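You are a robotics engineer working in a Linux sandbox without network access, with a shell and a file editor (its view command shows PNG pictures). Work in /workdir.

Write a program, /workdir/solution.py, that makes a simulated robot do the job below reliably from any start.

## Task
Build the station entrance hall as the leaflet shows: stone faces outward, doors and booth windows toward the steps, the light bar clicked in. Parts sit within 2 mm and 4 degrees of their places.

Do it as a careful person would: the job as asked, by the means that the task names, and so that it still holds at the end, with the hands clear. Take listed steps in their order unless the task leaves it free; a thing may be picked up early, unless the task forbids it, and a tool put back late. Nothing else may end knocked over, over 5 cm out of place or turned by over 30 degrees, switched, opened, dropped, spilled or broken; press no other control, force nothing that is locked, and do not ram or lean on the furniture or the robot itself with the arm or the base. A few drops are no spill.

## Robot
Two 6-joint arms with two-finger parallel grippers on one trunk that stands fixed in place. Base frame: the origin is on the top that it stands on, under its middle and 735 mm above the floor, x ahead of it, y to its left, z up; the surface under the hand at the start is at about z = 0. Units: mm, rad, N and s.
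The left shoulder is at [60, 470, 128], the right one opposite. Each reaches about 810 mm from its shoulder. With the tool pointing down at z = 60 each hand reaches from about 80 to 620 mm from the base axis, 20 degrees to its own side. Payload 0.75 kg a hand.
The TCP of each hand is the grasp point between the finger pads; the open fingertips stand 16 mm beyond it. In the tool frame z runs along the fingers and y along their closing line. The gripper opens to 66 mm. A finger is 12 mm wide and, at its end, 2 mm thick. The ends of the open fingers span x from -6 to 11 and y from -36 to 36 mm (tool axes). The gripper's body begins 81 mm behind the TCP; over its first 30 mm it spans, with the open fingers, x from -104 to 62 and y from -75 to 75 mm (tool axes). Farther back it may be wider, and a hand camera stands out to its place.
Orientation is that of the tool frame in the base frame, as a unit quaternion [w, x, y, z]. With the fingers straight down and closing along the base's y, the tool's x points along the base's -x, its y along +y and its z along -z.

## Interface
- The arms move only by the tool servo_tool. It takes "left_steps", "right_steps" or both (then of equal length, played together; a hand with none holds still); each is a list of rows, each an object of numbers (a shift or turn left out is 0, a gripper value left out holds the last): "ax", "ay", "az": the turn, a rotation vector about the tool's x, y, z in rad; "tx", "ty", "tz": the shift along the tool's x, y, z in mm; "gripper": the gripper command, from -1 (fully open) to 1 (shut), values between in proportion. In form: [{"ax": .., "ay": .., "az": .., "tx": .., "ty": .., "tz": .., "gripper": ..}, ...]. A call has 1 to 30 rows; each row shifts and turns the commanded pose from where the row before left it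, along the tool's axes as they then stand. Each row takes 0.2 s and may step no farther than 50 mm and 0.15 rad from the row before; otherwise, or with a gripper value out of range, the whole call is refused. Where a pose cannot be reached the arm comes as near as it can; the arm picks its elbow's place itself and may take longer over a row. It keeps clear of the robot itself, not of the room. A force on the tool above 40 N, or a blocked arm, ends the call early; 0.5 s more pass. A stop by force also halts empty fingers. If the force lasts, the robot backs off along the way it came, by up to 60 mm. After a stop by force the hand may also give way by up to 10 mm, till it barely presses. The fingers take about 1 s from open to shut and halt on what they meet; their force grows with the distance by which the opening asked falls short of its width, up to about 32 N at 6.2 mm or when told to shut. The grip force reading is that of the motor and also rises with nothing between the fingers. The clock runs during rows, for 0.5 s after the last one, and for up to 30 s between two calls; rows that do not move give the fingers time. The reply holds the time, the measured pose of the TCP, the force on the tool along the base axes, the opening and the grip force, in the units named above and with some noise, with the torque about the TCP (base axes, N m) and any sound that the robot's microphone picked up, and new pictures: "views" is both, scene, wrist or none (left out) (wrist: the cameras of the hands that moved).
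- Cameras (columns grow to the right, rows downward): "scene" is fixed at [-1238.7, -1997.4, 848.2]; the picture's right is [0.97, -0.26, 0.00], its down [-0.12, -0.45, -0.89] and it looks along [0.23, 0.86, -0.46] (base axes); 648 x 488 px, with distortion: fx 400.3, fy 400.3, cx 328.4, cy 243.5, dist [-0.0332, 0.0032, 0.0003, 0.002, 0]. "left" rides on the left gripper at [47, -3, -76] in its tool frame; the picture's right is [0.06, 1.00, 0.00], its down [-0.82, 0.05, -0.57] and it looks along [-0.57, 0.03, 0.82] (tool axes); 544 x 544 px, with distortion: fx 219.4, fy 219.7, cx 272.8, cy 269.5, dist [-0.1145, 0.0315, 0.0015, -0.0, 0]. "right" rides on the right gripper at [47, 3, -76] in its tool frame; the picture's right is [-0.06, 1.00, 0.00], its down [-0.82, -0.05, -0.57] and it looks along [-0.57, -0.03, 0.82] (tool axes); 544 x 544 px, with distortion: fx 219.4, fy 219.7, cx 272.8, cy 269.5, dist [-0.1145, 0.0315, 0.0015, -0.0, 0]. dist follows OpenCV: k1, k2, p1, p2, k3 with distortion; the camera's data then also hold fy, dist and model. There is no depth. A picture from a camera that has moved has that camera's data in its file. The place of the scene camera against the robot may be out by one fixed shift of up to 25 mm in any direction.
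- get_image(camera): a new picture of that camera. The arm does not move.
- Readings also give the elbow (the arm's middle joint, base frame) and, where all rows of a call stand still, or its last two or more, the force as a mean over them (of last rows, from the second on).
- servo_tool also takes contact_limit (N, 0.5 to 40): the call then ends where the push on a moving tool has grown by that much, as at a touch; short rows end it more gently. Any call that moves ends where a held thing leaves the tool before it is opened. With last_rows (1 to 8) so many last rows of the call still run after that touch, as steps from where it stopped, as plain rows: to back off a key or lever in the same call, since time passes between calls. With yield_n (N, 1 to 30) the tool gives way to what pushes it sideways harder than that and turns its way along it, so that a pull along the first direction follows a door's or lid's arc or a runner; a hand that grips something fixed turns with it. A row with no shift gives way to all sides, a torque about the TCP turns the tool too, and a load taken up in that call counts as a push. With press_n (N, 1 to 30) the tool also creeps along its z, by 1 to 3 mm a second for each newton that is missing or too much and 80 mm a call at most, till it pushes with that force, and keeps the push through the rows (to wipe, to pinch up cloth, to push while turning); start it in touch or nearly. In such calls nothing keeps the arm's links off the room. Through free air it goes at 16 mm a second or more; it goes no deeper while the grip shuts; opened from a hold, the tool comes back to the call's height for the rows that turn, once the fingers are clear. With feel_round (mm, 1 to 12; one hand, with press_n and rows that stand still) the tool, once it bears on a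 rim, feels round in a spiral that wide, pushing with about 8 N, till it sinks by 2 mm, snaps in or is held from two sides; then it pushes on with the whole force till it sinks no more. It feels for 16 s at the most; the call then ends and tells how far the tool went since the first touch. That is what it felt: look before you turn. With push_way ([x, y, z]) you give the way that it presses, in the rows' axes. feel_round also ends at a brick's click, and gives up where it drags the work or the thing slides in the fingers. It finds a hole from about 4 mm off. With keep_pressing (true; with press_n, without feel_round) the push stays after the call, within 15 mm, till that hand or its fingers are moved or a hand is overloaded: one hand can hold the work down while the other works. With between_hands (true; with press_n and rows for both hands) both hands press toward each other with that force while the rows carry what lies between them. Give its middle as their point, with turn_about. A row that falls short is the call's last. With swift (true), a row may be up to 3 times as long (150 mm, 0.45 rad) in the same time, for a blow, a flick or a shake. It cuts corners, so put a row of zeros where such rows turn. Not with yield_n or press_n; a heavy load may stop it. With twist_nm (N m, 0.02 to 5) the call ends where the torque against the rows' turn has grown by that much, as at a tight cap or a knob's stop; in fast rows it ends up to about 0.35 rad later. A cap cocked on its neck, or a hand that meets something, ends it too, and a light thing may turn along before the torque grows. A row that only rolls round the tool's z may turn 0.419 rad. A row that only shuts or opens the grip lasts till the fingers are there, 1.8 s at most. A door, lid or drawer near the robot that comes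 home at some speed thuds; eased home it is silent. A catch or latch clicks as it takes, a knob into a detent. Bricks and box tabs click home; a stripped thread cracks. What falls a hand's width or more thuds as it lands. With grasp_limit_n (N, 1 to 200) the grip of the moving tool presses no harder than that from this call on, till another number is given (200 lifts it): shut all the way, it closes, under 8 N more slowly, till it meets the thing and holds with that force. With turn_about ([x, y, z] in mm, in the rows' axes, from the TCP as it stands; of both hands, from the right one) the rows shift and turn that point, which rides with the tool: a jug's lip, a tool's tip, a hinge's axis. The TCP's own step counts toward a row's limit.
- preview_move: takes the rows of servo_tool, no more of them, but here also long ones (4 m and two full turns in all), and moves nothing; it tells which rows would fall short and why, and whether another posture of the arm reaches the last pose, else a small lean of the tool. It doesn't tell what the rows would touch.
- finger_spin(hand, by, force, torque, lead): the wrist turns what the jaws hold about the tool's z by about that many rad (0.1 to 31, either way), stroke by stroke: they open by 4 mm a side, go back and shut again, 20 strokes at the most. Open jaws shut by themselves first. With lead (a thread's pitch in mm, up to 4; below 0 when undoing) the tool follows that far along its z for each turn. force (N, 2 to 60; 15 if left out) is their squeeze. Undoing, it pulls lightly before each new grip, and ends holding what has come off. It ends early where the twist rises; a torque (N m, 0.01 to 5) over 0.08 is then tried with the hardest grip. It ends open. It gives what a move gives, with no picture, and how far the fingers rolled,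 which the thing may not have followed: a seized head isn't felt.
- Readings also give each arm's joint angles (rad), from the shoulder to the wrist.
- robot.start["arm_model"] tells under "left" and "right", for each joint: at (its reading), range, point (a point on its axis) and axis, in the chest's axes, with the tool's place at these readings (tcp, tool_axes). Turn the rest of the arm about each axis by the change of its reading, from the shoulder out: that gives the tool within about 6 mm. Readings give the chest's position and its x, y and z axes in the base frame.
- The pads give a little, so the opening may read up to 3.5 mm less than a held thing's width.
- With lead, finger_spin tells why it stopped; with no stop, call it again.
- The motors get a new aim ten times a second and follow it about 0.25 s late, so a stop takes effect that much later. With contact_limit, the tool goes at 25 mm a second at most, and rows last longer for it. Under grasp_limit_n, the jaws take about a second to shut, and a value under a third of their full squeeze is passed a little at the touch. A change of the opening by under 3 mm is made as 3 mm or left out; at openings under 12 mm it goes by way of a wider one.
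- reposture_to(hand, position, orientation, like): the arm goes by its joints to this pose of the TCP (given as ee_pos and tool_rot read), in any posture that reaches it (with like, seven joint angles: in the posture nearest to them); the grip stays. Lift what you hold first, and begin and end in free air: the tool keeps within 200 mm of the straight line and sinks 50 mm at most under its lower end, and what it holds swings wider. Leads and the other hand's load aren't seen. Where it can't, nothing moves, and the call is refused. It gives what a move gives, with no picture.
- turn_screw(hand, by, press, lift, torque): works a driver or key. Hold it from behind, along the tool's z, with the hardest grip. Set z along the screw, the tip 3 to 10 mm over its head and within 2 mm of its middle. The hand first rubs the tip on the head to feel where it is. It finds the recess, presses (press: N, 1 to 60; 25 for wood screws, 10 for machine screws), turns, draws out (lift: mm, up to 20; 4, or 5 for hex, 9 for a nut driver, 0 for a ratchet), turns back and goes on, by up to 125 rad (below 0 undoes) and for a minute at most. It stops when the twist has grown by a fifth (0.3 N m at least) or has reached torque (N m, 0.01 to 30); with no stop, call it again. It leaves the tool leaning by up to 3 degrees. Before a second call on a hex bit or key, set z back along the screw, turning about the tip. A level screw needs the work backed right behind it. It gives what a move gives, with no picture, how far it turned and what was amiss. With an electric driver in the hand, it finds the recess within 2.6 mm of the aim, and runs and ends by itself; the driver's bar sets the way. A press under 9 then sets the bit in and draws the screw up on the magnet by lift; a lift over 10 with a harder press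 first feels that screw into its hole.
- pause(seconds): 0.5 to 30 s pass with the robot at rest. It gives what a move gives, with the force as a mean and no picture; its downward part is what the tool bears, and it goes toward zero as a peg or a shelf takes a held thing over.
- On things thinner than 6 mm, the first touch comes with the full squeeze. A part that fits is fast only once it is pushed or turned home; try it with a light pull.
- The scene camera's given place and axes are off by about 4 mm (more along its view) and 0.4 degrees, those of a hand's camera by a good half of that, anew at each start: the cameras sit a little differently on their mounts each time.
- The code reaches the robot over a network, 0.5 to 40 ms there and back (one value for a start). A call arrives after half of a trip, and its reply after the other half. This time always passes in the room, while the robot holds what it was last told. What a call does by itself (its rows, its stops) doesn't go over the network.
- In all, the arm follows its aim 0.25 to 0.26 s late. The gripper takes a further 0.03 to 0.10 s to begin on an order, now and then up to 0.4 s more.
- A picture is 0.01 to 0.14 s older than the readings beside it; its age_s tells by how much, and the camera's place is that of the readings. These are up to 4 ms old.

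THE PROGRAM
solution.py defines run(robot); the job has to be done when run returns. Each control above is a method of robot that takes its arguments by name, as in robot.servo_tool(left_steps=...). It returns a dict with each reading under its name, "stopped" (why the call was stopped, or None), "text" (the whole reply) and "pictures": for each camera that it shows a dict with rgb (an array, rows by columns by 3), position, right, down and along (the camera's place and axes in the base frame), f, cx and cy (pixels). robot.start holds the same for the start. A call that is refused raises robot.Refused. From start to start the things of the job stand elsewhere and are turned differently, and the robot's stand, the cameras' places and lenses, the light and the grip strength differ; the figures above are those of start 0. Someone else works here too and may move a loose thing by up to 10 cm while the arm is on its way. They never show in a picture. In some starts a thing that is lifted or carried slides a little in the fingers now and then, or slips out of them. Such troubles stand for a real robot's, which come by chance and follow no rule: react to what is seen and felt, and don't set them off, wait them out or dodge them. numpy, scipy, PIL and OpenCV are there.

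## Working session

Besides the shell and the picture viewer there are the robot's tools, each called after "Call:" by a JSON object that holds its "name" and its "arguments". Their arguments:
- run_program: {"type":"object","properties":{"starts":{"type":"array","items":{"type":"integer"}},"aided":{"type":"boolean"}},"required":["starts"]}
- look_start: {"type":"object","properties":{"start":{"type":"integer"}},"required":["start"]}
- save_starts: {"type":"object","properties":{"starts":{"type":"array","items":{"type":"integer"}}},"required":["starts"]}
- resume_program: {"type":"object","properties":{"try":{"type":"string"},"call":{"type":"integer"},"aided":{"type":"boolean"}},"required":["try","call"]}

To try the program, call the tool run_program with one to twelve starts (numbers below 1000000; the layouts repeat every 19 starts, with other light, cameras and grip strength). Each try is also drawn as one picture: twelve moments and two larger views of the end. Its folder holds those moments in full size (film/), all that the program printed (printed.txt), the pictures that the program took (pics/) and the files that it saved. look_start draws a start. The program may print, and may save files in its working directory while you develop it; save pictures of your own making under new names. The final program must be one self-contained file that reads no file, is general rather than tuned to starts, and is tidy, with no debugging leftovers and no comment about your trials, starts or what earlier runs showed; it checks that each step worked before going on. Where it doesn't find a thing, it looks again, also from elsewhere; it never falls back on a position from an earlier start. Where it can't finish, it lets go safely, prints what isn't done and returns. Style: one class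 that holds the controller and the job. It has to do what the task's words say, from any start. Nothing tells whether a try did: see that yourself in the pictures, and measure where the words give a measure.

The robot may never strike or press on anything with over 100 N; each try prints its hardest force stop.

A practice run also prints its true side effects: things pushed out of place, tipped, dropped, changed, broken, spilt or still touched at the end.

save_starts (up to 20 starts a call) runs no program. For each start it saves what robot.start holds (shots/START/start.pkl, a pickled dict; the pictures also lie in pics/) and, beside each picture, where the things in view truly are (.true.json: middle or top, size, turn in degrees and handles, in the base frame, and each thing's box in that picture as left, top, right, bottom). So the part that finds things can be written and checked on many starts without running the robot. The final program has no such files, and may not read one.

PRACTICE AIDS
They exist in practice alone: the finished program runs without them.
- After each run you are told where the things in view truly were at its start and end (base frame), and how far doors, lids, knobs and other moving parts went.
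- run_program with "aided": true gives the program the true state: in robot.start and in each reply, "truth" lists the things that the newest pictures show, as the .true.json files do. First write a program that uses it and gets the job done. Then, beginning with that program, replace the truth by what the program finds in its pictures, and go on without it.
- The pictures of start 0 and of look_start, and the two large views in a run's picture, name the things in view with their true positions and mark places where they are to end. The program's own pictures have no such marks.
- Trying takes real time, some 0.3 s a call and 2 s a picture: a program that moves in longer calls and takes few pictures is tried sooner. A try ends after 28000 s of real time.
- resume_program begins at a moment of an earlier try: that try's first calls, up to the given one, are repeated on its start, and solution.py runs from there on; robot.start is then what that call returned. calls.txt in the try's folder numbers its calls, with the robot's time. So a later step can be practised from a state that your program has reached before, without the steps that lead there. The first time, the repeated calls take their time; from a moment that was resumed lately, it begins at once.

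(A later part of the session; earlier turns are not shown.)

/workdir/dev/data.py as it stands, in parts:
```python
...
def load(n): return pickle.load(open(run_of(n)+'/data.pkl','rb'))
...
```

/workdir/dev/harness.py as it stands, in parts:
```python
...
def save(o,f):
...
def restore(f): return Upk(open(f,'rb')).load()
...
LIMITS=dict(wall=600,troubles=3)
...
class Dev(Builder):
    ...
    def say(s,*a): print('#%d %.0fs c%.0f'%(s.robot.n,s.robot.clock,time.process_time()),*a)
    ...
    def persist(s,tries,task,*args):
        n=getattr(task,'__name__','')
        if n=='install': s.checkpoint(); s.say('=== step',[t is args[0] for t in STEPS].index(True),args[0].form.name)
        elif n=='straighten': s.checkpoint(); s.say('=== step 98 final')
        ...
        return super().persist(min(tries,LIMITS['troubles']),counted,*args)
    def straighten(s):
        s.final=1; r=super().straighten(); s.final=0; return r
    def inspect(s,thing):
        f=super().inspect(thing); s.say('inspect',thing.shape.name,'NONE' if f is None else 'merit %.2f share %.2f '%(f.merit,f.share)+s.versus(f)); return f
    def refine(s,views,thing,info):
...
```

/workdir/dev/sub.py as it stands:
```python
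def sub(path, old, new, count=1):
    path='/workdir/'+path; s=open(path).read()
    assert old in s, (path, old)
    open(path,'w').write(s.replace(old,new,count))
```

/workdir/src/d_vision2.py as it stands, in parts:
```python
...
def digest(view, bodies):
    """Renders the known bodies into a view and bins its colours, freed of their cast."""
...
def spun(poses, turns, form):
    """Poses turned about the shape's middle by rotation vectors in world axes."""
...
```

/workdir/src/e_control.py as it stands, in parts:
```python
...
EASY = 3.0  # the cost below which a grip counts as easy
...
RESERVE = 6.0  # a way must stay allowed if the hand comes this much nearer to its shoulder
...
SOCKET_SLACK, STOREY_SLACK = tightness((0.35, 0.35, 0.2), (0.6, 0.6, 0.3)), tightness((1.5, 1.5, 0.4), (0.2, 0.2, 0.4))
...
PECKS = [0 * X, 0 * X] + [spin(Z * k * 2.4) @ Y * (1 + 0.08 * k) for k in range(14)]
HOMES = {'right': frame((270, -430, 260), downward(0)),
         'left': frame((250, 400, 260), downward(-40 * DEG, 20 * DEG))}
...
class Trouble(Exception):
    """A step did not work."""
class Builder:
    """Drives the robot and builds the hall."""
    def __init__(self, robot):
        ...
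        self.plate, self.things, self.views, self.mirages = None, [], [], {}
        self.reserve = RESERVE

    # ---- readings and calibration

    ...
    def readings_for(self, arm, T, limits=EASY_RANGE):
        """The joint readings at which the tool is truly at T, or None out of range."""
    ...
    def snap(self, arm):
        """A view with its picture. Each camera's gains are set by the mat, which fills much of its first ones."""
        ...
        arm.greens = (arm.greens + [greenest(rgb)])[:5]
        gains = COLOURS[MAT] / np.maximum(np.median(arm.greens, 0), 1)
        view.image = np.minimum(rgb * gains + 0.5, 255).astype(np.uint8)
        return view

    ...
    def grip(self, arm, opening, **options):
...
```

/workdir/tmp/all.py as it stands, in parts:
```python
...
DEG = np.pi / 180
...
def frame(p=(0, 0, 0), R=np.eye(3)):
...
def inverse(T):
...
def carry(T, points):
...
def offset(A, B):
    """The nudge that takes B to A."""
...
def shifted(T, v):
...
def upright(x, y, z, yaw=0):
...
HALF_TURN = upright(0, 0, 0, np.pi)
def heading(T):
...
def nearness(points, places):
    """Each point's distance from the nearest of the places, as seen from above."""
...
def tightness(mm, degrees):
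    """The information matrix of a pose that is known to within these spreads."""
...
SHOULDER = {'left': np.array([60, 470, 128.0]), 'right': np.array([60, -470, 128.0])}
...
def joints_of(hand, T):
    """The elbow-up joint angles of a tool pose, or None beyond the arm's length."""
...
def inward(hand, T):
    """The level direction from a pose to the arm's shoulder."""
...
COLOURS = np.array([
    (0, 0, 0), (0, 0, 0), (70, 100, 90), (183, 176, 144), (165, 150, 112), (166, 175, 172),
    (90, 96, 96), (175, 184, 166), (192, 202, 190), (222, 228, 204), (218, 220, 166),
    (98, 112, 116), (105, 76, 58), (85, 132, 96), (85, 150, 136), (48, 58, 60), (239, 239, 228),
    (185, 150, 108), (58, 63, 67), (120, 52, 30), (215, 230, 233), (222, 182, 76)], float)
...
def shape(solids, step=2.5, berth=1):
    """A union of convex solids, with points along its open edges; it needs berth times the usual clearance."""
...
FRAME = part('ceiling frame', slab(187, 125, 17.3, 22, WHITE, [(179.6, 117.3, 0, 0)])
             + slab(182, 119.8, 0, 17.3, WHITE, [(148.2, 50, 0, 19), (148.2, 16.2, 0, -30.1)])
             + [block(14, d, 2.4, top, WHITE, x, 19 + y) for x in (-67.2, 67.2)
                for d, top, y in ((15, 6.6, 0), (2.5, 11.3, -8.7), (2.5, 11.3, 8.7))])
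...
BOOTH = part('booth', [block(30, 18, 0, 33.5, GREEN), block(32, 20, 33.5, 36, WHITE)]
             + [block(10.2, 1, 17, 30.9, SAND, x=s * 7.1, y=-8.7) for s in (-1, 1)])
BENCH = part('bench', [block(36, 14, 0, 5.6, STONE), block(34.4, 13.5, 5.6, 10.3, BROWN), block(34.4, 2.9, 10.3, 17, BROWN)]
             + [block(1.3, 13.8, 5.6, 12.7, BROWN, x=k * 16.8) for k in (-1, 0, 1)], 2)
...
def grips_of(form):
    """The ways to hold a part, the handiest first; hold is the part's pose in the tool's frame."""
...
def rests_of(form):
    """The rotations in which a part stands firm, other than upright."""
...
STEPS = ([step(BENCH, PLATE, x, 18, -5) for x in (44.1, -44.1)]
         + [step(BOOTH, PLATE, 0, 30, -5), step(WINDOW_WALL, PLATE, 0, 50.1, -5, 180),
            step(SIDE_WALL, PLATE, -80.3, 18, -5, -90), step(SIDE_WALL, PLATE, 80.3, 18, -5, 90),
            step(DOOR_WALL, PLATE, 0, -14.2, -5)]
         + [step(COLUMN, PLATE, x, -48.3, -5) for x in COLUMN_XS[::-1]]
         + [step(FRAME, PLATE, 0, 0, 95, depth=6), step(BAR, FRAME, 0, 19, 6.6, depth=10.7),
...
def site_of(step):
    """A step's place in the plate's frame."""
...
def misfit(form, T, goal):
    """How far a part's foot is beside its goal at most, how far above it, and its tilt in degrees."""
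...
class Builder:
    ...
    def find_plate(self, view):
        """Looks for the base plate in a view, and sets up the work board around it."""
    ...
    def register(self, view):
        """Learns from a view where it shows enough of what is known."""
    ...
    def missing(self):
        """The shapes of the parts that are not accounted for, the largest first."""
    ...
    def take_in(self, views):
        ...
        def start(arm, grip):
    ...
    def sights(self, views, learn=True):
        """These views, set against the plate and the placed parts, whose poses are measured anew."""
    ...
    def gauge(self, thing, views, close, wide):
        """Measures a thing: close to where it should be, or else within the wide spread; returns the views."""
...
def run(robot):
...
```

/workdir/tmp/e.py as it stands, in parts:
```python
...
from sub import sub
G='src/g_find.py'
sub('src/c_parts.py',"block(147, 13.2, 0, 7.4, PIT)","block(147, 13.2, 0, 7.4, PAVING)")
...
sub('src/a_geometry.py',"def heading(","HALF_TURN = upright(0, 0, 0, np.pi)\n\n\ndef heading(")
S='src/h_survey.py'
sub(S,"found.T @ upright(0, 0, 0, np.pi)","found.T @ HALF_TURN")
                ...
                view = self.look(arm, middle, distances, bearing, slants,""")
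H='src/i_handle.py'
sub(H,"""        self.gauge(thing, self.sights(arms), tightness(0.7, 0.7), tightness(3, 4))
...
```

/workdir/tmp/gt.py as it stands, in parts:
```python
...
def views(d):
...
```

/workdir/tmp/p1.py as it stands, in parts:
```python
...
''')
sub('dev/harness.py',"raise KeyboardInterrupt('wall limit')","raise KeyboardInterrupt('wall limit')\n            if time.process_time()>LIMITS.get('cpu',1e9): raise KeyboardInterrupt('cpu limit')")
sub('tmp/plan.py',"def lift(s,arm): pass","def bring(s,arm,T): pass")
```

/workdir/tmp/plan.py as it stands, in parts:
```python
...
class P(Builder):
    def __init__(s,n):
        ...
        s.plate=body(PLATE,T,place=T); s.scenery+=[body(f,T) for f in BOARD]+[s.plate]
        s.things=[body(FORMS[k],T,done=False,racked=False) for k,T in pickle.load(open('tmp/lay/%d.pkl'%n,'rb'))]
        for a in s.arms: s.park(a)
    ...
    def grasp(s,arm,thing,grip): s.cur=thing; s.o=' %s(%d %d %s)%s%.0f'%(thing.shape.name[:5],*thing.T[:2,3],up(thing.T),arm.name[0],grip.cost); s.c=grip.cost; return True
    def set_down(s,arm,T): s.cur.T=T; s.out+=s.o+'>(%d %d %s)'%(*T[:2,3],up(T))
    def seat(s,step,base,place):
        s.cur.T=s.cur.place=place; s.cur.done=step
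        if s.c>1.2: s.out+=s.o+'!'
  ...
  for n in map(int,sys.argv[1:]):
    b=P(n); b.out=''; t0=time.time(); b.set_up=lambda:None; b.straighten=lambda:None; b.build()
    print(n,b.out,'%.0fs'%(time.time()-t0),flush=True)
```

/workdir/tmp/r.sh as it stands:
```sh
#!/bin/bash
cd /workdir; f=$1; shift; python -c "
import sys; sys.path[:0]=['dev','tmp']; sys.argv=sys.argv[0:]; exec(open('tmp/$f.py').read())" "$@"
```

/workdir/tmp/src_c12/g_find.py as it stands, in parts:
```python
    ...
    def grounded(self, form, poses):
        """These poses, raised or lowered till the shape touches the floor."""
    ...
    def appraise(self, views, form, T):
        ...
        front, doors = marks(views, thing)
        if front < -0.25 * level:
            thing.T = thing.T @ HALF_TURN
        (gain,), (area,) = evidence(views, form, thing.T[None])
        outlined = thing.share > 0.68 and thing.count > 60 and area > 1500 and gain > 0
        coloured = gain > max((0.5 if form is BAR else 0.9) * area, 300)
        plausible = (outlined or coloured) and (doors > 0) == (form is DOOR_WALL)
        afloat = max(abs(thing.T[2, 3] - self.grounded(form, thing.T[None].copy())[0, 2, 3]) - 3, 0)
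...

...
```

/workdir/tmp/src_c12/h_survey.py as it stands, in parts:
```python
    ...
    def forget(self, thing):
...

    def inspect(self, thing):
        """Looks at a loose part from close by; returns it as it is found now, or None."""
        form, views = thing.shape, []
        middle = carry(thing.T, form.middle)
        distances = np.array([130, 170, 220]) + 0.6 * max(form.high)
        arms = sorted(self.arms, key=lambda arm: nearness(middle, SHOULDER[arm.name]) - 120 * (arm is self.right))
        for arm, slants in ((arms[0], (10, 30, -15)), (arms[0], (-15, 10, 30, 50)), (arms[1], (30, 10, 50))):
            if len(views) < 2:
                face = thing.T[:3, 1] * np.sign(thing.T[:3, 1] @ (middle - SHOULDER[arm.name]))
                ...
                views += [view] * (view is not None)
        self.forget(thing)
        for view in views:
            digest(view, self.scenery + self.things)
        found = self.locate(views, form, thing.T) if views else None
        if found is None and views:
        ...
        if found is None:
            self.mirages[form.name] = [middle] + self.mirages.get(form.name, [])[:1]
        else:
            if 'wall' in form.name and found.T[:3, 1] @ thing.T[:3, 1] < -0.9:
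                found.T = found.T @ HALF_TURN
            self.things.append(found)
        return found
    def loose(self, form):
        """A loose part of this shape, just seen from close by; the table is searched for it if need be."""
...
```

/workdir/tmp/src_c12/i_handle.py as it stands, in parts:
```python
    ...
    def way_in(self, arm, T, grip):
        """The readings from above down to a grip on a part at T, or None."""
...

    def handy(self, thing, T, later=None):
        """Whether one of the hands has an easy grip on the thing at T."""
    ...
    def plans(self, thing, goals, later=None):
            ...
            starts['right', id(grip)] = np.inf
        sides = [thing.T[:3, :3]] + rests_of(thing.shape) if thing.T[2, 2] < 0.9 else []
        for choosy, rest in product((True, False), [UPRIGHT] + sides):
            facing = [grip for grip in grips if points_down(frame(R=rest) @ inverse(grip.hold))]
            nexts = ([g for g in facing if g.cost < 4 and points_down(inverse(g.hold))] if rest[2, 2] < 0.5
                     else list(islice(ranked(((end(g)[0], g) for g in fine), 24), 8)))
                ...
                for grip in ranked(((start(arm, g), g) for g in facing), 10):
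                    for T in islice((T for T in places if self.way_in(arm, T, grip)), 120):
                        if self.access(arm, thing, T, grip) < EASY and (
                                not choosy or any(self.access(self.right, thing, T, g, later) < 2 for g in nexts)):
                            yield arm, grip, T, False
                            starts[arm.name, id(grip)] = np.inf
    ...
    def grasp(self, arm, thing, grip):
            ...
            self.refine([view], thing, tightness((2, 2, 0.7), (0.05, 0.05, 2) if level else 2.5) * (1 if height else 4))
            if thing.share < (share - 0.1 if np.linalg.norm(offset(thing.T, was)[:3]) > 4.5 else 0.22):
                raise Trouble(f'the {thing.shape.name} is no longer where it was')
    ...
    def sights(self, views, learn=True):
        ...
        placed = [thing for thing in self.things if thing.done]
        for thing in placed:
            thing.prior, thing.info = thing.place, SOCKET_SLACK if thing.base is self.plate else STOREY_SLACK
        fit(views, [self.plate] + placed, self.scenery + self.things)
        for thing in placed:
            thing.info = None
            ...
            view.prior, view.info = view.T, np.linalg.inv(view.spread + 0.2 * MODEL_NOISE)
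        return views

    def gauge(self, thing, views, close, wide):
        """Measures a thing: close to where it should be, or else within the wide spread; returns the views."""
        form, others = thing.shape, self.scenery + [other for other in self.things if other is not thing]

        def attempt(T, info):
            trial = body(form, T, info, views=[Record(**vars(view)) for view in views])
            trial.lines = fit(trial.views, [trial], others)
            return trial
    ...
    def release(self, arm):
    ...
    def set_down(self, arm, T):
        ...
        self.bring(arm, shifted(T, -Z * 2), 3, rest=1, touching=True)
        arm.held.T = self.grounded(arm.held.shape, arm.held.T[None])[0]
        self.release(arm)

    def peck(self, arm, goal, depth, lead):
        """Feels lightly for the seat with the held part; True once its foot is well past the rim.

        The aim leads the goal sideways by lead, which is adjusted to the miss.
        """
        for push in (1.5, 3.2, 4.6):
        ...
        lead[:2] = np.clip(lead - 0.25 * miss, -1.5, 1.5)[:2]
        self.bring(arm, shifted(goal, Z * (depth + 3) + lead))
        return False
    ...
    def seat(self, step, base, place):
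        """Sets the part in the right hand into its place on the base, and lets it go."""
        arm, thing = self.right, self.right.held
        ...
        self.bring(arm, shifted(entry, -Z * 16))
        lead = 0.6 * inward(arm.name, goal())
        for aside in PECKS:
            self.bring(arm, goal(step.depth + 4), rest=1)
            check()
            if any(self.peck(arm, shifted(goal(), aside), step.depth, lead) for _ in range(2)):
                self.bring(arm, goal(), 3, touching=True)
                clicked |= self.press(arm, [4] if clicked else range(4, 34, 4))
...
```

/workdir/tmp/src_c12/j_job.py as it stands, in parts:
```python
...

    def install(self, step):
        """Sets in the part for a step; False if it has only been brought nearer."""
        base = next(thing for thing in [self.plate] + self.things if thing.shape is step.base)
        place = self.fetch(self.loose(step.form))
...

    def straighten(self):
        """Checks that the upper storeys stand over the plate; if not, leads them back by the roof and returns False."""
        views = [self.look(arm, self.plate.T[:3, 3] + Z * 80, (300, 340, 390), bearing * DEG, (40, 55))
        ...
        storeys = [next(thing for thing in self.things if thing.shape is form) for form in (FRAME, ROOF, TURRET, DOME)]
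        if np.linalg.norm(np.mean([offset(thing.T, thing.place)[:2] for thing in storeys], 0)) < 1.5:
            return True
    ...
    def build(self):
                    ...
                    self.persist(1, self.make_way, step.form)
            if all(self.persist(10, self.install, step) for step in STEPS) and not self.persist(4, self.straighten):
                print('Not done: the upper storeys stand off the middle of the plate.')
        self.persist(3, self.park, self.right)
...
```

```bash
cd /workdir && python - <<'EOF'
import sys; sys.path.insert(0,'dev')
from sub import sub
sub('src/e_control.py','''        gains = COLOURS[MAT] / np.maximum(np.median(arm.greens, 0), 1)
        view.image = np.minimum(rgb * gains + 0.5, 255).astype(np.uint8)''','''        lack = np.log(1.05 * COLOURS[MAT] / np.maximum(np.median(arm.greens, 0), 1))
        view.image = np.minimum(rgb * np.exp(lack - np.clip(lack, -0.08, 0.08)) + 0.5, 255).astype(np.uint8)''')
EOF
cat > tmp/replay.py <<'EOF'
"""offline state from the pictures of an unaided run"""
from gv import *
import json
class Rp(Builder):
    def __init__(s,run):
        s.run=run; n=int(run.split('start')[-1]); s.n=n%19; s.start=pickle.load(open(f'shots/{s.n}/start.pkl','rb')); Builder.__init__(s,s)
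        s.files={int(os.path.basename(f).split('_')[0]):f for f in glob.glob(f'runs/{run}/pics/*.png') if not os.path.basename(f).startswith('000')}
        for a in s.arms: a.q=s.readings_for(a,HOMES[a.name])
    def get_image(s,camera): return {'pictures':{camera:{'rgb':cv2.imread(s.cur)[...,::-1].copy()}}}
    def goto(s,i):
        f=s.cur=s.files[i]; arm=s.right if 'right' in f else s.left; j=json.load(open(f[:-3]+'json'))
        u,_,v=np.linalg.svd(np.c_[j['right'],j['down'],j['along']]); arm.q=joints_of(arm.name,frame(j['position'],u@v)@inverse(arm.mount)); return arm
    def view(s,i,reg=True):
        v=s.snap(s.goto(i))
        if reg and s.plate is not None: s.register(v)
        return v
    def begin(s,n=17):
        I=sorted(s.files)[:n]; assert s.find_plate(s.view(I[0])); s.views=[]
        for i in I[1:]:
            if 'left' in s.files[i] and not s.things: s.take_in(s.views); s.right.q=s.readings_for(s.right,HOMES['right'])
            s.views.append(s.view(i))
        s.keep_out=[]
    def world(s,T): return upright(352,-200-100*(s.n in(13,14,15)),21,-90*DEG)@inverse(s.plate.T)@T
    def list(s):
        for t in s.things: T=s.world(t.T); print('  %-13s merit %.2f share %.2f'%(t.shape.name,getattr(t,'merit',0),t.share),carry(T,t.shape.middle).round(1),'yaw %.0f tilt %.0f'%(heading(T)/DEG,np.arccos(min(T[2,2],1))/DEG))
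        print('  missing',[f.name for f in s.missing()])
EOF
cat > tmp/t2.py <<'EOF'
from replay import *
b=Rp(sys.argv[1]); b.begin(); print(len(b.fixes)); b.list(); save({k:v for k,v in vars(b).items() if k not in('robot','start','reply','views')},'tmp/rp_%s.pkl'%sys.argv[1])
EOF
(bash tmp/r.sh t2 035_start59 > tmp/a.txt 2>&1 &  bash tmp/r.sh t2 035_start67 > tmp/b.txt 2>&1; wait); cat tmp/a.txt; tail -8 tmp/b.txt
```

```text
16
  roof          merit 1.02 share 0.81 [ 430.3 -450.8   31.5] yaw 90 tilt 0
  window wall   merit 0.79 share 0.79 [404.4  35.5  59.3] yaw -90 tilt 0
  door wall     merit 0.85 share 0.85 [349.5  35.7  59.2] yaw -90 tilt 0
  ceiling frame merit 1.05 share 0.87 [ 267.6 -415.4   20.4] yaw 77 tilt 0
  side wall     merit 0.89 share 0.79 [294.3 -14.4  59.6] yaw -90 tilt 0
  side wall     merit 0.82 share 0.00 [294.4  86.1  59.1] yaw -90 tilt 0
  light bar     merit 0.98 share 0.85 [ 458.6 -200.    13.2] yaw 90 tilt 0
  turret        merit 0.89 share 0.00 [468.   54.3  30.2] yaw -165 tilt 0
  booth         merit 0.93 share 0.00 [  53.3 -100.6   16.9] yaw 3 tilt 0
  column        merit 0.84 share 0.77 [234.3 -24.3  62.5] yaw -89 tilt 0
  column        merit 0.87 share 0.56 [234.3  15.8  62.6] yaw -90 tilt 0
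  column        merit 0.86 share 0.00 [234.4  55.9  62.6] yaw -89 tilt 0
  column        merit 0.89 share 0.74 [234.3 -64.2  62.3] yaw -90 tilt 0
  column        merit 0.85 share 0.00 [234.5  95.9  62.3] yaw -90 tilt 0
  column        merit 0.83 share 0.00 [234.5 136.1  62.4] yaw -90 tilt 0
  bench         merit 0.84 share 0.82 [ 139.2 -228.9    8.6] yaw 58 tilt 0
  dome          merit 0.85 share 0.61 [ 438.2 -323.6   24. ] yaw -0 tilt 0
  bench         merit 0.67 share 0.00 [181.4 -31.9  15.5] yaw -15 tilt 24
  missing []
  column        merit 0.87 share 0.66 [234.4 -64.2  62.3] yaw -89 tilt 0
  column        merit 0.82 share 0.00 [234.5  96.   62.4] yaw -92 tilt 0
  column        merit 0.77 share 0.00 [234.4 135.9  62.5] yaw -91 tilt 0
  bench         merit 0.80 share 0.00 [149.8 -39.1   8.9] yaw 2 tilt 0
  bench         merit 0.82 share 0.58 [ 113.9 -336.4    8.9] yaw 133 tilt 0
  dome          merit 0.76 share 0.55 [ 476.8 -254.9   24.6] yaw -52 tilt 0
  light bar     merit 0.85 share 0.73 [ 126.5 -170.2    5.7] yaw -96 tilt 0
  missing []
```

```bash
cd /workdir && cat > tmp/t2.py <<'EOF'
from replay import *
b=Rp('035_start67'); vars(b).update(restore('tmp/rp_035_start67.pkl'))
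def place(k):
    st=STEPS[k]; t=min([t for t in b.things if t.shape is st.form and not t.done],key=lambda t:nearness(t.T[:3,3],SHOULDER['right'])); t.T=t.place=b.plate.T@site_of(st); t.done=st; t.base=b.plate; return t
for k in range(4): w=place(k)
def pair(i,j):
    b.goto(j); b.goto(i); V=[b.view(i,False),b.view(j,False)]; w.T=w.place; V=b.sights(V,False)
    print(i,j,' '.join('%s %.2f/%d'%(t.shape.name[:6],t.share,t.count) for t in b.things if t.done),'cams',[round(v.share,2) for v in V]); return V
b.right.opening=19
pair(355,356); pair(389,390); place(4); V=pair(411,412)
for V in (V,pair(437,438),pair(459,460),pair(481,482)):
  for wide in (tightness(1.5,10),tightness(2,(12,12,2))):
    w.T=w.place; b.gauge(w,V,SOCKET_SLACK,wide); print('  ',s6(offset(w.T,w.place)),round(w.share,2),[round(t.share,2) for t in b.trials[0]],b.trials[1])
EOF
time bash tmp/r.sh t2
```

```text
Traceback (most recent call last):
  File "<string>", line 2, in <module>
    import sys; sys.path[:0]=['dev','tmp']; sys.argv=sys.argv[0:]; exec(open('tmp/t2.py').read())
                                                                   ~~~~^^^^^^^^^^^^^^^^^^^^^^^^^^
  File "<string>", line 10, in <module>
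  File "<string>", line 7, in pair
  File "/workdir/tmp/replay.py", line 14, in view
    v=s.snap(s.goto(i))
  File "/workdir/tmp/all.py", line 970, in snap
    view = self.blank(arm, arm.q)
  File "/workdir/tmp/all.py", line 964, in blank
    screens = [b for each in self.arms for b in self.limbs(each, q if each is arm else each.q, each.opening)]
                                                ~~~~~~~~~~^^^^^^^^^^^^^^^^^^^^^^^^^^^^^^^^^^^^^^^^^^^^^^^^^^
  File "/workdir/tmp/all.py", line 1046, in limbs
    T, points, axes = chain(arm.name, q + self.joint_error(arm, q))
                                          ~~~~~~~~~~~~~~~~^^^^^^^^
  File "/workdir/tmp/all.py", line 910, in joint_error
    return self.errors[arm.slot][:6] + self.errors[arm.slot][6:12] * gravity_torques(arm.name, q)
                                                                     ~~~~~~~~~~~~~~~^^^^^^^^^^^^^
  File "/workdir/tmp/all.py", line 147, in gravity_torques
    T, points, axes = chain(hand, q)
                      ~~~~~^^^^^^^^^
  File "/workdir/tmp/all.py", line 107, in chain
    R1 = spin(Z * q[0])
                  ~^^^
TypeError: 'NoneType' object is not subscriptable

real	0m0.878s
user	0m0.786s
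sys	0m0.069s
```

```bash
cd /workdir && python - <<'EOF'
import sys; sys.path.insert(0,'dev')
from sub import sub
sub('tmp/replay.py','''arm.q=joints_of(arm.name,frame(j['position'],u@v)@inverse(arm.mount)); return arm''','''T=frame(j['position'],u@v)@inverse(arm.mount)
        arm.q=next(q for k in range(9) for q in [joints_of(arm.name,shifted(T,inward(arm.name,T)*k*.5))] if q is not None); return arm''')
EOF
time bash tmp/r.sh t2
```

```text
355 356 window 0.79/319 booth 0.78/49 bench 0.45/38 bench 0.57/56 cams [np.float64(0.83), np.float64(0.75)]
389 390 window 0.81/94 booth 0.65/43 bench 0.32/62 bench 0.60/34 cams [np.float64(0.64), np.float64(0.48)]
411 412 window 0.31/155 side w 0.76/97 booth 0.89/29 bench 0.63/25 bench 0.76/23 cams [np.float64(0.6), np.float64(0.63)]
437 438 window 0.11/361 side w 0.89/65 booth 0.72/50 bench 0.64/49 bench 0.66/40 cams [np.float64(0.64), np.float64(0.44)]
459 460 window 0.17/430 side w 0.82/60 booth 0.76/51 bench 0.64/44 bench 0.67/41 cams [np.float64(0.53), np.float64(0.47)]
481 482 window 0.19/262 side w 0.81/121 booth 0.58/58 bench 0.48/50 bench 0.28/21 cams [np.float64(0.54), np.float64(0.48)]
   [0.8 -0.2 -0.1 | 0.4 15.6 -0.3] 0.47 [np.float64(0.26), np.float64(0.3), np.float64(0.47)] [-0.28 -0.2   1.7 ]
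   [0.4 0.1 1.3 | 0.5 16.8 -0.2] 0.63 [np.float64(0.26), np.float64(0.36), np.float64(0.63)] [-0.27 -0.3   1.39]
   [3.6 -1.2 0.6 | -0.1 15.1 -0.4] 0.6 [np.float64(0.11), np.float64(0.27), np.float64(0.6)] [-0.52 -0.74 -0.25]
   [4.2 -1.0 0.5 | -0.1 14.1 0.0] 0.52 [np.float64(0.11), np.float64(0.27), np.float64(0.52)] [-0.52 -0.69  0.41]
   [2.6 0.6 -2.3 | 5.2 58.2 0.9] 0.29 [np.float64(0.17), np.float64(0.16), np.float64(0.29)] [-1.06 -1.08  0.87]
   [0.1 -4.0 3.5 | 2.3 64.6 -0.3] 0.31 [np.float64(0.17), np.float64(0.15), np.float64(0.31)] [-1.05 -1.06  0.85]
   [-3.7 2.4 -0.3 | 24.4 19.1 -0.6] 0.29 [np.float64(0.2), np.float64(0.18), np.float64(0.29)] [-0.5  -0.44  0.64]
   [-1.1 1.1 -2.6 | -0.4 74.1 -4.9] 0.27 [np.float64(0.2), np.float64(0.18), np.float64(0.27)] [-0.54 -0.52  1.63]
real	0m14.596s
user	0m14.184s
sys	0m0.372s
```

```bash
cd /workdir && for f in runs/034_*/log.txt; do echo $f; grep -A6 "step 98" $f | grep share | cut -d' ' -f4- | sed 's/share//;s/  */ /g' | tr '\n' ';'; echo; done; grep -h "front vote" runs/034_*/log.txt | awk '{printf "%s ",$3}'
```

```text
runs/034_start20/log.txt

runs/034_start23/log.txt
 ceiling frame 0.75 n 199 [-0.4 0.1 -0.1 | -0.0 -0.5 0.1]; light bar 0.00 n 0 [0.0 0.0 0.0 | 0.0 0.0 -0.0]; roof 0.88 n 246 [0.3 0.3 -0.3 | -0.0 -0.1 -0.2]; turret 0.78 n 76 [-0.2 0.4 0.2 | 0.0 -0.0 0.1]; dome 0.85 n 20 [-0.2 0.4 0.1 | 0.0 -0.0 0.0];
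runs/034_start24/log.txt
 ceiling frame 0.68 n 180 [-0.6 0.1 -0.0 | -0.2 -0.5 0.1]; light bar 0.00 n 0 [0.0 0.0 0.0 | 0.0 0.0 0.0]; roof 0.83 n 266 [-0.1 0.5 -0.5 | -0.0 -0.1 0.0]; turret 0.75 n 77 [-0.7 0.7 0.1 | 0.0 -0.0 0.1]; dome 0.82 n 20 [-0.6 0.8 0.1 | -0.0 -0.0 -0.0];
runs/034_start26/log.txt
 ceiling frame 0.74 n 184 [-0.6 -0.4 -0.0 | 0.0 -0.6 0.2]; light bar 0.00 n 0 [0.0 0.0 0.0 | 0.0 0.0 0.0]; roof 0.85 n 266 [-0.5 -0.8 -0.2 | -0.1 -0.1 0.1]; turret 0.78 n 76 [-1.1 -0.7 0.2 | 0.0 -0.0 0.1]; dome 0.84 n 20 [-1.1 -0.7 0.1 | 0.0 -0.0 -0.0];
runs/034_start30/log.txt
 ceiling frame 0.80 n 190 [-0.5 0.1 -0.1 | -0.1 -0.7 0.3]; light bar 0.00 n 0 [0.0 0.0 0.0 | 0.0 0.0 0.0]; roof 0.89 n 253 [0.4 0.1 -0.2 | -0.1 -0.0 -0.0]; turret 0.86 n 76 [-0.1 0.2 0.2 | 0.0 -0.0 0.1]; dome 0.88 n 20 [-0.1 0.0 0.1 | 0.0 0.0 -0.0];
runs/034_start32/log.txt
 ceiling frame 0.71 n 156 [-0.3 -0.3 -0.2 | -0.0 -0.6 0.1]; light bar 0.00 n 0 [0.0 0.0 0.0 | 0.0 0.0 0.0]; roof 0.85 n 234 [0.3 0.4 -0.2 | -0.3 0.0 0.0]; turret 0.78 n 73 [-0.6 0.2 0.5 | 0.0 0.0 0.1]; dome 0.85 n 18 [-0.4 0.0 0.1 | -0.0 -0.0 -0.0];
runs/034_start34/log.txt
 ceiling frame 0.67 n 166 [-0.3 -0.2 -0.1 | 0.2 -0.4 0.1]; light bar 0.00 n 0 [0.0 0.0 0.0 | 0.0 0.0 0.0]; roof 0.82 n 244 [-0.1 0.2 -0.3 | -0.1 -0.1 0.0]; turret 0.74 n 73 [-1.0 -0.3 0.4 | 0.0 -0.0 0.2]; dome 0.85 n 17 [-1.3 -0.4 0.2 | -0.0 -0.0 -0.0];
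runs/034_start35/log.txt
 ceiling frame 0.76 n 186 [-0.3 -0.2 0.1 | 0.1 -0.7 0.4]; light bar 0.00 n 0 [0.0 0.0 0.0 | 0.0 0.0 0.0]; roof 0.87 n 259 [0.2 -0.7 -0.3 | -0.2 0.0 0.2]; turret 0.82 n 77 [-0.1 -0.8 0.1 | 0.0 -0.0 0.1]; dome 0.84 n 20 [-0.2 -0.8 0.0 | 0.0 -0.0 -0.0];
runs/034_start41/log.txt

runs/034_start56/log.txt
 ceiling frame 0.74 n 189 [-0.5 0.5 -0.0 | -0.1 -0.5 0.1]; light bar 0.00 n 0 [0.0 0.0 0.0 | 0.0 0.0 -0.0]; roof 0.86 n 251 [0.1 0.6 -0.1 | -0.1 -0.1 -0.2]; turret 0.82 n 76 [0.1 0.5 0.2 | 0.0 -0.0 0.1]; dome 0.85 n 19 [-0.1 0.5 0.0 | 0.0 -0.0 0.0];
35.9 35.1 36.6 35.3 23.6 1.4 1.3 1.3 1.2 2.2 2.4 1.8 1.7 3.5 -13.0 -12.6 -12.9 -6.5 1.2 1.0 0.8 1.0 0.8 1.5 0.7 1.0 2.3 1.0 0.8 0.8 1.4 2.7 2.7 2.1 3.5 1.0 0.8 0.8 1.5 4.0 3.9 3.0 4.5 2.6 2.0 1.8 3.4 
```

```bash
cd /workdir && python - <<'EOF'
import sys; sys.path.insert(0,'dev')
from sub import sub
# planner
sub('src/i_handle.py','''    def handy(self,''','''    def tipped(self, form, T, grip):
        """An upright pose, tipped a little if that lets the hand stand steeper; a squat part rights itself from it."""
        G = T @ inverse(grip.hold)
        pitch = np.arcsin(np.cross(Z, G[:3, 2]) @ G[:3, 1])
        if abs(pitch) < 30 * DEG or T[2, 2] < 0.9 or form.high[2] > 45:
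            return T
        return self.grounded(form, spun(T[None], np.sign(pitch) * 12 * DEG * G[None, :3, 1], form))[0]

    def handy(self,''')
sub('src/i_handle.py','''        sides = [thing.T[:3, :3]] + rests_of(thing.shape) if thing.T[2, 2] < 0.9 else []
''','''        sides = [thing.T[:3, :3]] + rests_of(thing.shape) if thing.T[2, 2] < 0.9 else []
        if nearness(thing.T[:3, 3], self.deposits) < 15:
            sides = sides[::-1]
''')
sub('src/i_handle.py','''                    for T in islice((T for T in places if self.way_in(arm, T, grip)), 120):
                        if self.access(arm, thing, T, grip) < EASY and (
                                not choosy or any(self.access(self.right, thing, T, g, later) < 2 for g in nexts)):
                            yield arm, grip, T, False''','''                    pairs = ((T, self.tipped(thing.shape, T, grip)) for T in places)
                    for T, drop in islice((pair for pair in pairs if self.way_in(arm, pair[1], grip)), 120):
                        if self.access(arm, thing, drop, grip) < EASY and (
                                not choosy or any(self.access(self.right, thing, T, g, later) < 2 for g in nexts)):
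                            yield arm, grip, drop, False''')
sub('src/i_handle.py','''        arm.held.T = self.grounded(arm.held.shape, arm.held.T[None])[0]
        self.release(arm)''','''        arm.held.T = self.grounded(arm.held.shape, arm.held.T[None])[0]
        self.deposits.append(arm.held.T[:3, 3])
        self.release(arm)''')
sub('src/e_control.py','''        self.reserve = RESERVE

    # ---- readings''','''        self.reserve, self.deposits = RESERVE, []

    # ---- readings''')
sub('src/i_handle.py','''(share - 0.1 if np.linalg.norm''','''(max(share - 0.1, 0.5) if np.linalg.norm''')
# shy
sub('src/i_handle.py','''    def peck(self, arm, goal, depth, lead):
        """Feels lightly for the seat with the held part; True once its foot is well past the rim.

        The aim leads the goal sideways by lead, which is adjusted to the miss.
        """''','''    def peck(self, arm, goal, depth, lead, shy):
        """Feels lightly for the seat with the held part; True once its foot is well past the rim.

        The aim leads the goal sideways by lead, which is adjusted to the miss. Coming up, the part draws back by shy.
        """''')
sub('src/i_handle.py','''Z * (depth + 3) + lead))''','''Z * (depth + 3) + lead + shy))''')
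sub('src/i_handle.py','''        lead = 0.6 * inward(arm.name, goal())
        for aside in PECKS:
            self.bring(arm, goal(step.depth + 4), rest=1)
            check()
            if any(self.peck(arm, shifted(goal(), aside), step.depth, lead) for _ in range(2)):
''','''        lead, shy = 0.6 * inward(arm.name, goal()), offset(entry, entries[0])[:3] / 8
        for aside in PECKS:
            self.bring(arm, shifted(goal(step.depth + 4), shy), rest=1)
            check()
            aside = aside + shy * max(-aside @ shy, 0) / 2.5
            if any(self.peck(arm, shifted(goal(), aside), step.depth, lead, shy) for _ in range(2)):
''')
sub('src/i_handle.py','''        """Sets the part in the right hand into its place on the base, and lets it go."""''','''        """Sets the part in the right hand into its place on the base, shy of a close neighbour, and lets it go."""''')
# doubts
sub('src/i_handle.py','''        for thing in placed:
            thing.info = None
''','''        for thing in placed:
            thing.info = None
            thing.doubted |= thing.shape.high[2] > 90 and thing.count > 20 and thing.share < 0.38
''')
sub('src/i_handle.py','''            thing.T = thing.T @ HALF_TURN
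        if not home(2.5, 2.2):
            raise Trouble(f'the {step.form.name} has not stayed in its place')
        thing.done = step
''','''            thing.T, thing.front = thing.T @ HALF_TURN, 3
        if not home(2.5, 2.2):
            raise Trouble(f'the {step.form.name} has not stayed in its place')
        thing.done, thing.doubted = step, False

    def verify(self, thing):
        """Looks again at a wall or column that has stopped showing in its place; if it was knocked, it counts as loose."""
        step, thing.done, thing.doubted, thing.T = thing.done, False, False, thing.place
        self.gauge(thing, self.sights(self.close_views(thing)), SOCKET_SLACK, tightness(2, (12, 12, 2)))
        aside, above, tilt = misfit(thing.shape, thing.T, thing.place)
        if thing.share < 0.35 or aside > 3 or above > 3 or tilt > 4:
            raise Trouble(f'the {step.form.name} has been knocked')
        thing.done = step
''')
sub('src/g_find.py','''        if front < -0.25 * level:
            thing.T = thing.T @ HALF_TURN
''','''        if front < -0.25 * level:
            thing.T = thing.T @ HALF_TURN
        thing.front = abs(front)
''')
sub('src/h_survey.py','''    def inspect(self, thing):
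        """Looks at a loose part from close by; returns it as it is found now, or None."""
        form, views = thing.shape, []
''','''    def close_views(self, thing):
        """Two views of a part from close by; the first one of the booth is at its front or back."""
        form, views = thing.shape, []
''')
sub('src/h_survey.py','''        for arm, slants in ((arms[0], (10, 30, -15)), (arms[0], (-15, 10, 30, 50)), (arms[1], (30, 10, 50))):
''','''        for arm, slants in ((arms[0], (40, 20, 0) if form is BOOTH else (10, 30, -15)), (arms[0], (-15, 10, 30, 50)),
                            (arms[1], (30, 10, 50))):
''')
sub('src/h_survey.py','''        self.forget(thing)
        for view in views:
            digest(view, self.scenery + self.things)
        found =''','''        return views

    def inspect(self, thing):
        """Looks at a loose part from close by; returns it as it is found now, or None."""
        form, views = thing.shape, self.close_views(thing)
        self.forget(thing)
        for view in views:
            digest(view, self.scenery + self.things)
        found =''')
sub('src/h_survey.py','''= [middle] + self.mirages''','''= [carry(thing.T, form.middle)] + self.mirages''')
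sub('src/h_survey.py','''            if 'wall' in form.name and found.T[:3, 1] @ thing.T[:3, 1] < -0.9:
                found.T = found.T @ HALF_TURN
''','''            if found.T[:3, 1] @ thing.T[:3, 1] < -0.9 and ('wall' in form.name or found.front < thing.front):
                found.T = found.T @ HALF_TURN
            found.front = max(found.front, thing.front)
''')
sub('src/j_job.py','''    def install(self, step):
        """Sets in the part for a step; False if it has only been brought nearer."""
''','''    def install(self):
        """Sets in the part for the first open step; False if it has only been brought nearer."""
        for thing in self.things:
            if thing.done and thing.doubted and any(step.form is FRAME for step in self.pending()):
                self.verify(thing)
        step = self.pending()[0]
''')
sub('src/j_job.py','''    def straighten(self):
        """Checks that the upper storeys stand over the plate; if not, leads them back by the roof and returns False."""''','''    def straighten(self, bound):
        """Checks that the upper storeys stand over the plate; if not, leads them back by the roof and returns False."""''')
sub('src/j_job.py','''        if np.linalg.norm(np.mean([offset(thing.T, thing.place)[:2] for thing in storeys], 0)) < 1.5:''','''        if max(np.linalg.norm(offset(thing.T, thing.place)[:2]) for thing in storeys) < bound:''')
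sub('src/j_job.py','''            if all(self.persist(10, self.install, step) for step in STEPS) and not self.persist(4, self.straighten):
''','''            for _ in STEPS * 2:
                if not self.pending() or not self.persist(12, self.install):
                    break
            if not self.pending() and not any(self.persist(2, self.straighten, bound) for bound in (1.4, 1.9)):
''')
sub('dev/harness.py','''s.say('=== step',[t is args[0] for t in STEPS].index(True),args[0].form.name)''','''s.say('=== step',[t is s.pending()[0] for t in STEPS].index(True),s.pending()[0].form.name)''')
sub('dev/harness.py','''    def straighten(s):
        s.final=1; r=super().straighten(); s.final=0; return r''','''    def straighten(s,bound):
        s.final=1; r=super().straighten(LIMITS.pop('bound',bound)); s.final=0; s.say('straight',r); return r
    def verify(s,thing): s.say('VERIFY',thing.shape.name,'share %.2f n %d'%(thing.share,thing.count)); return super().verify(thing)''')
sub('dev/harness.py','''else 'merit %.2f share %.2f '%(f.merit,f.share)''','''else 'merit %.2f share %.2f front %.1f '%(f.merit,f.share,f.front)''')
sub('tmp/plan.py','''b.straighten=lambda:None''','''b.straighten=lambda x:None''')
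sub('tmp/plan.py','''done=False,racked=False)''','''done=False,racked=False,doubted=False)''')
sub('tmp/plan.py','''def set_down(s,arm,T): s.cur.T=T;''','''def set_down(s,arm,T):
        if T[2,2]>.9: T=s.grounded(s.cur.shape,upright(*T[:3,3],heading(T) if abs(T[2,0])<.1 else np.arctan2(-T[0,1],T[1,1]))[None])[0]
        s.cur.T=T; s.deposits.append(T[:3,3]);''')
EOF
cat > tmp/t2.py <<'EOF'
from plan import *
b=P(8)
for g in grips_of(BENCH):
    if abs(g.hold[2,2])<.8 and abs(g.hold[2,2])>.5 and g.cost<3:
        T=upright(200,-300,9); U=b.tipped(BENCH,T,g); print(g.cost, np.degrees(np.arccos(-(T@inverse(g.hold))[2,2])),np.degrees(np.arccos(-(U@inverse(g.hold))[2,2])))
EOF
bash tmp/r.sh t2 | head -4; (bash tmp/r.sh plan 0 1 2 3 4 5 6 7 8 9 > tmp/pA.txt 2>&1 & bash tmp/r.sh plan 10 11 12 13 14 15 16 17 18 > tmp/pB.txt 2>&1; wait); cat tmp/pA.txt tmp/pB.txt
```

```text
1.4621636149762012 39.99999999999755 28.000000000000647
1.4621636149762012 39.99999999999755 28.000000000000647
1.4621636149762012 39.99999999999755 28.000000000000647
1.4621636149762012 39.99999999999755 28.000000000000647
0  turre(470 -152 +z)r0>(152 -230 +z) light(476 54 +z)l2>(130 -76 +z) 25s
1  light(458 -75 +z)r0>(130 -76 +z) bench(451 43 +z)l8>(152 56 +z) 16s
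2  light(458 -200 +z)r0>(130 -142 +z) bench(184 -32 +z)r2! 17s
3  light(467 -118 +z)r0>(130 -252 +z) turre(170 -148 +y)r1! dome(165 -381 +y)r3>(159 -264 +y) dome(159 -264 +y)r3! 16s
4  light(458 -199 +z)r0>(130 -142 +z) turre(475 -81 +z)r0>(218 -230 +z) dome(473 -303 +z)r0>(152 -296 +z) bench(201 -103 +z)r2! 20s
5  light(458 -199 +z)r0>(130 -76 +z) turre(461 -38 +z)r2! dome(183 -377 +z)r1! 23s
6  light(458 -200 +z)r0>(130 12 +z) bench(190 -38 +z)r4! turre(455 113 +z)l0>(152 -98 +z) 17s
7  light(458 -199 +z)r0>(130 -76 +z) turre(475 -81 +z)r0>(218 -340 +z) bench(193 70 +z)r2! 16s
8  bench(136 -361 +z)r2! bench(170 -168 +y)r3>(138 -252 +y) bench(138 -252 +y)r4>(172 -229 +z) light(462 28 +z)r2! turre(185 21 +y)r3>(168 -216 +y) turre(168 -216 +y)r1! 21s
9  bench(194 53 +z)r4! booth(175 -4 -x)r4>(213 -234 -x) booth(213 -234 -x)r3! 17s
10  turre(474 -186 +z)r0>(218 -230 +z) dome(476 -254 +z)r0>(152 -296 +z) bench(149 -39 +z)r4! 25s
11  light(458 -200 +z)r0>(130 -208 +z) 14s
12  light(473 -175 +z)r0>(130 -164 +z) bench(282 177 +z)l0>(152 12 +z) turre(397 163 +z)r2! 15s
13  light(459 -221 +z)r0>(130 -76 +z) 18s
14  light(458 -300 +z)r0>(130 -208 +z) turre(318 85 +y)l1>(154 -182 +z) 17s
15  light(458 -300 +z)r0>(130 -120 +z) dome(475 -412 +z)r0>(152 -186 +z) 17s
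16  light(458 -199 +z)r0>(130 -54 +z) bench(183 -413 +z)r3>(153 -274 +z) bench(65 108 +z)r2! 15s
17  light(458 -199 +z)r0>(130 -230 +z) bench(101 -359 +z)r2! booth(448 42 +z)l3>(218 -226 +z) turre(365 174 +z)r1! 14s
18  light(458 -199 +z)r0>(152 -208 +z) bench(95 -327 +z)r2! bench(164 -69 +z)r2! 20s
```

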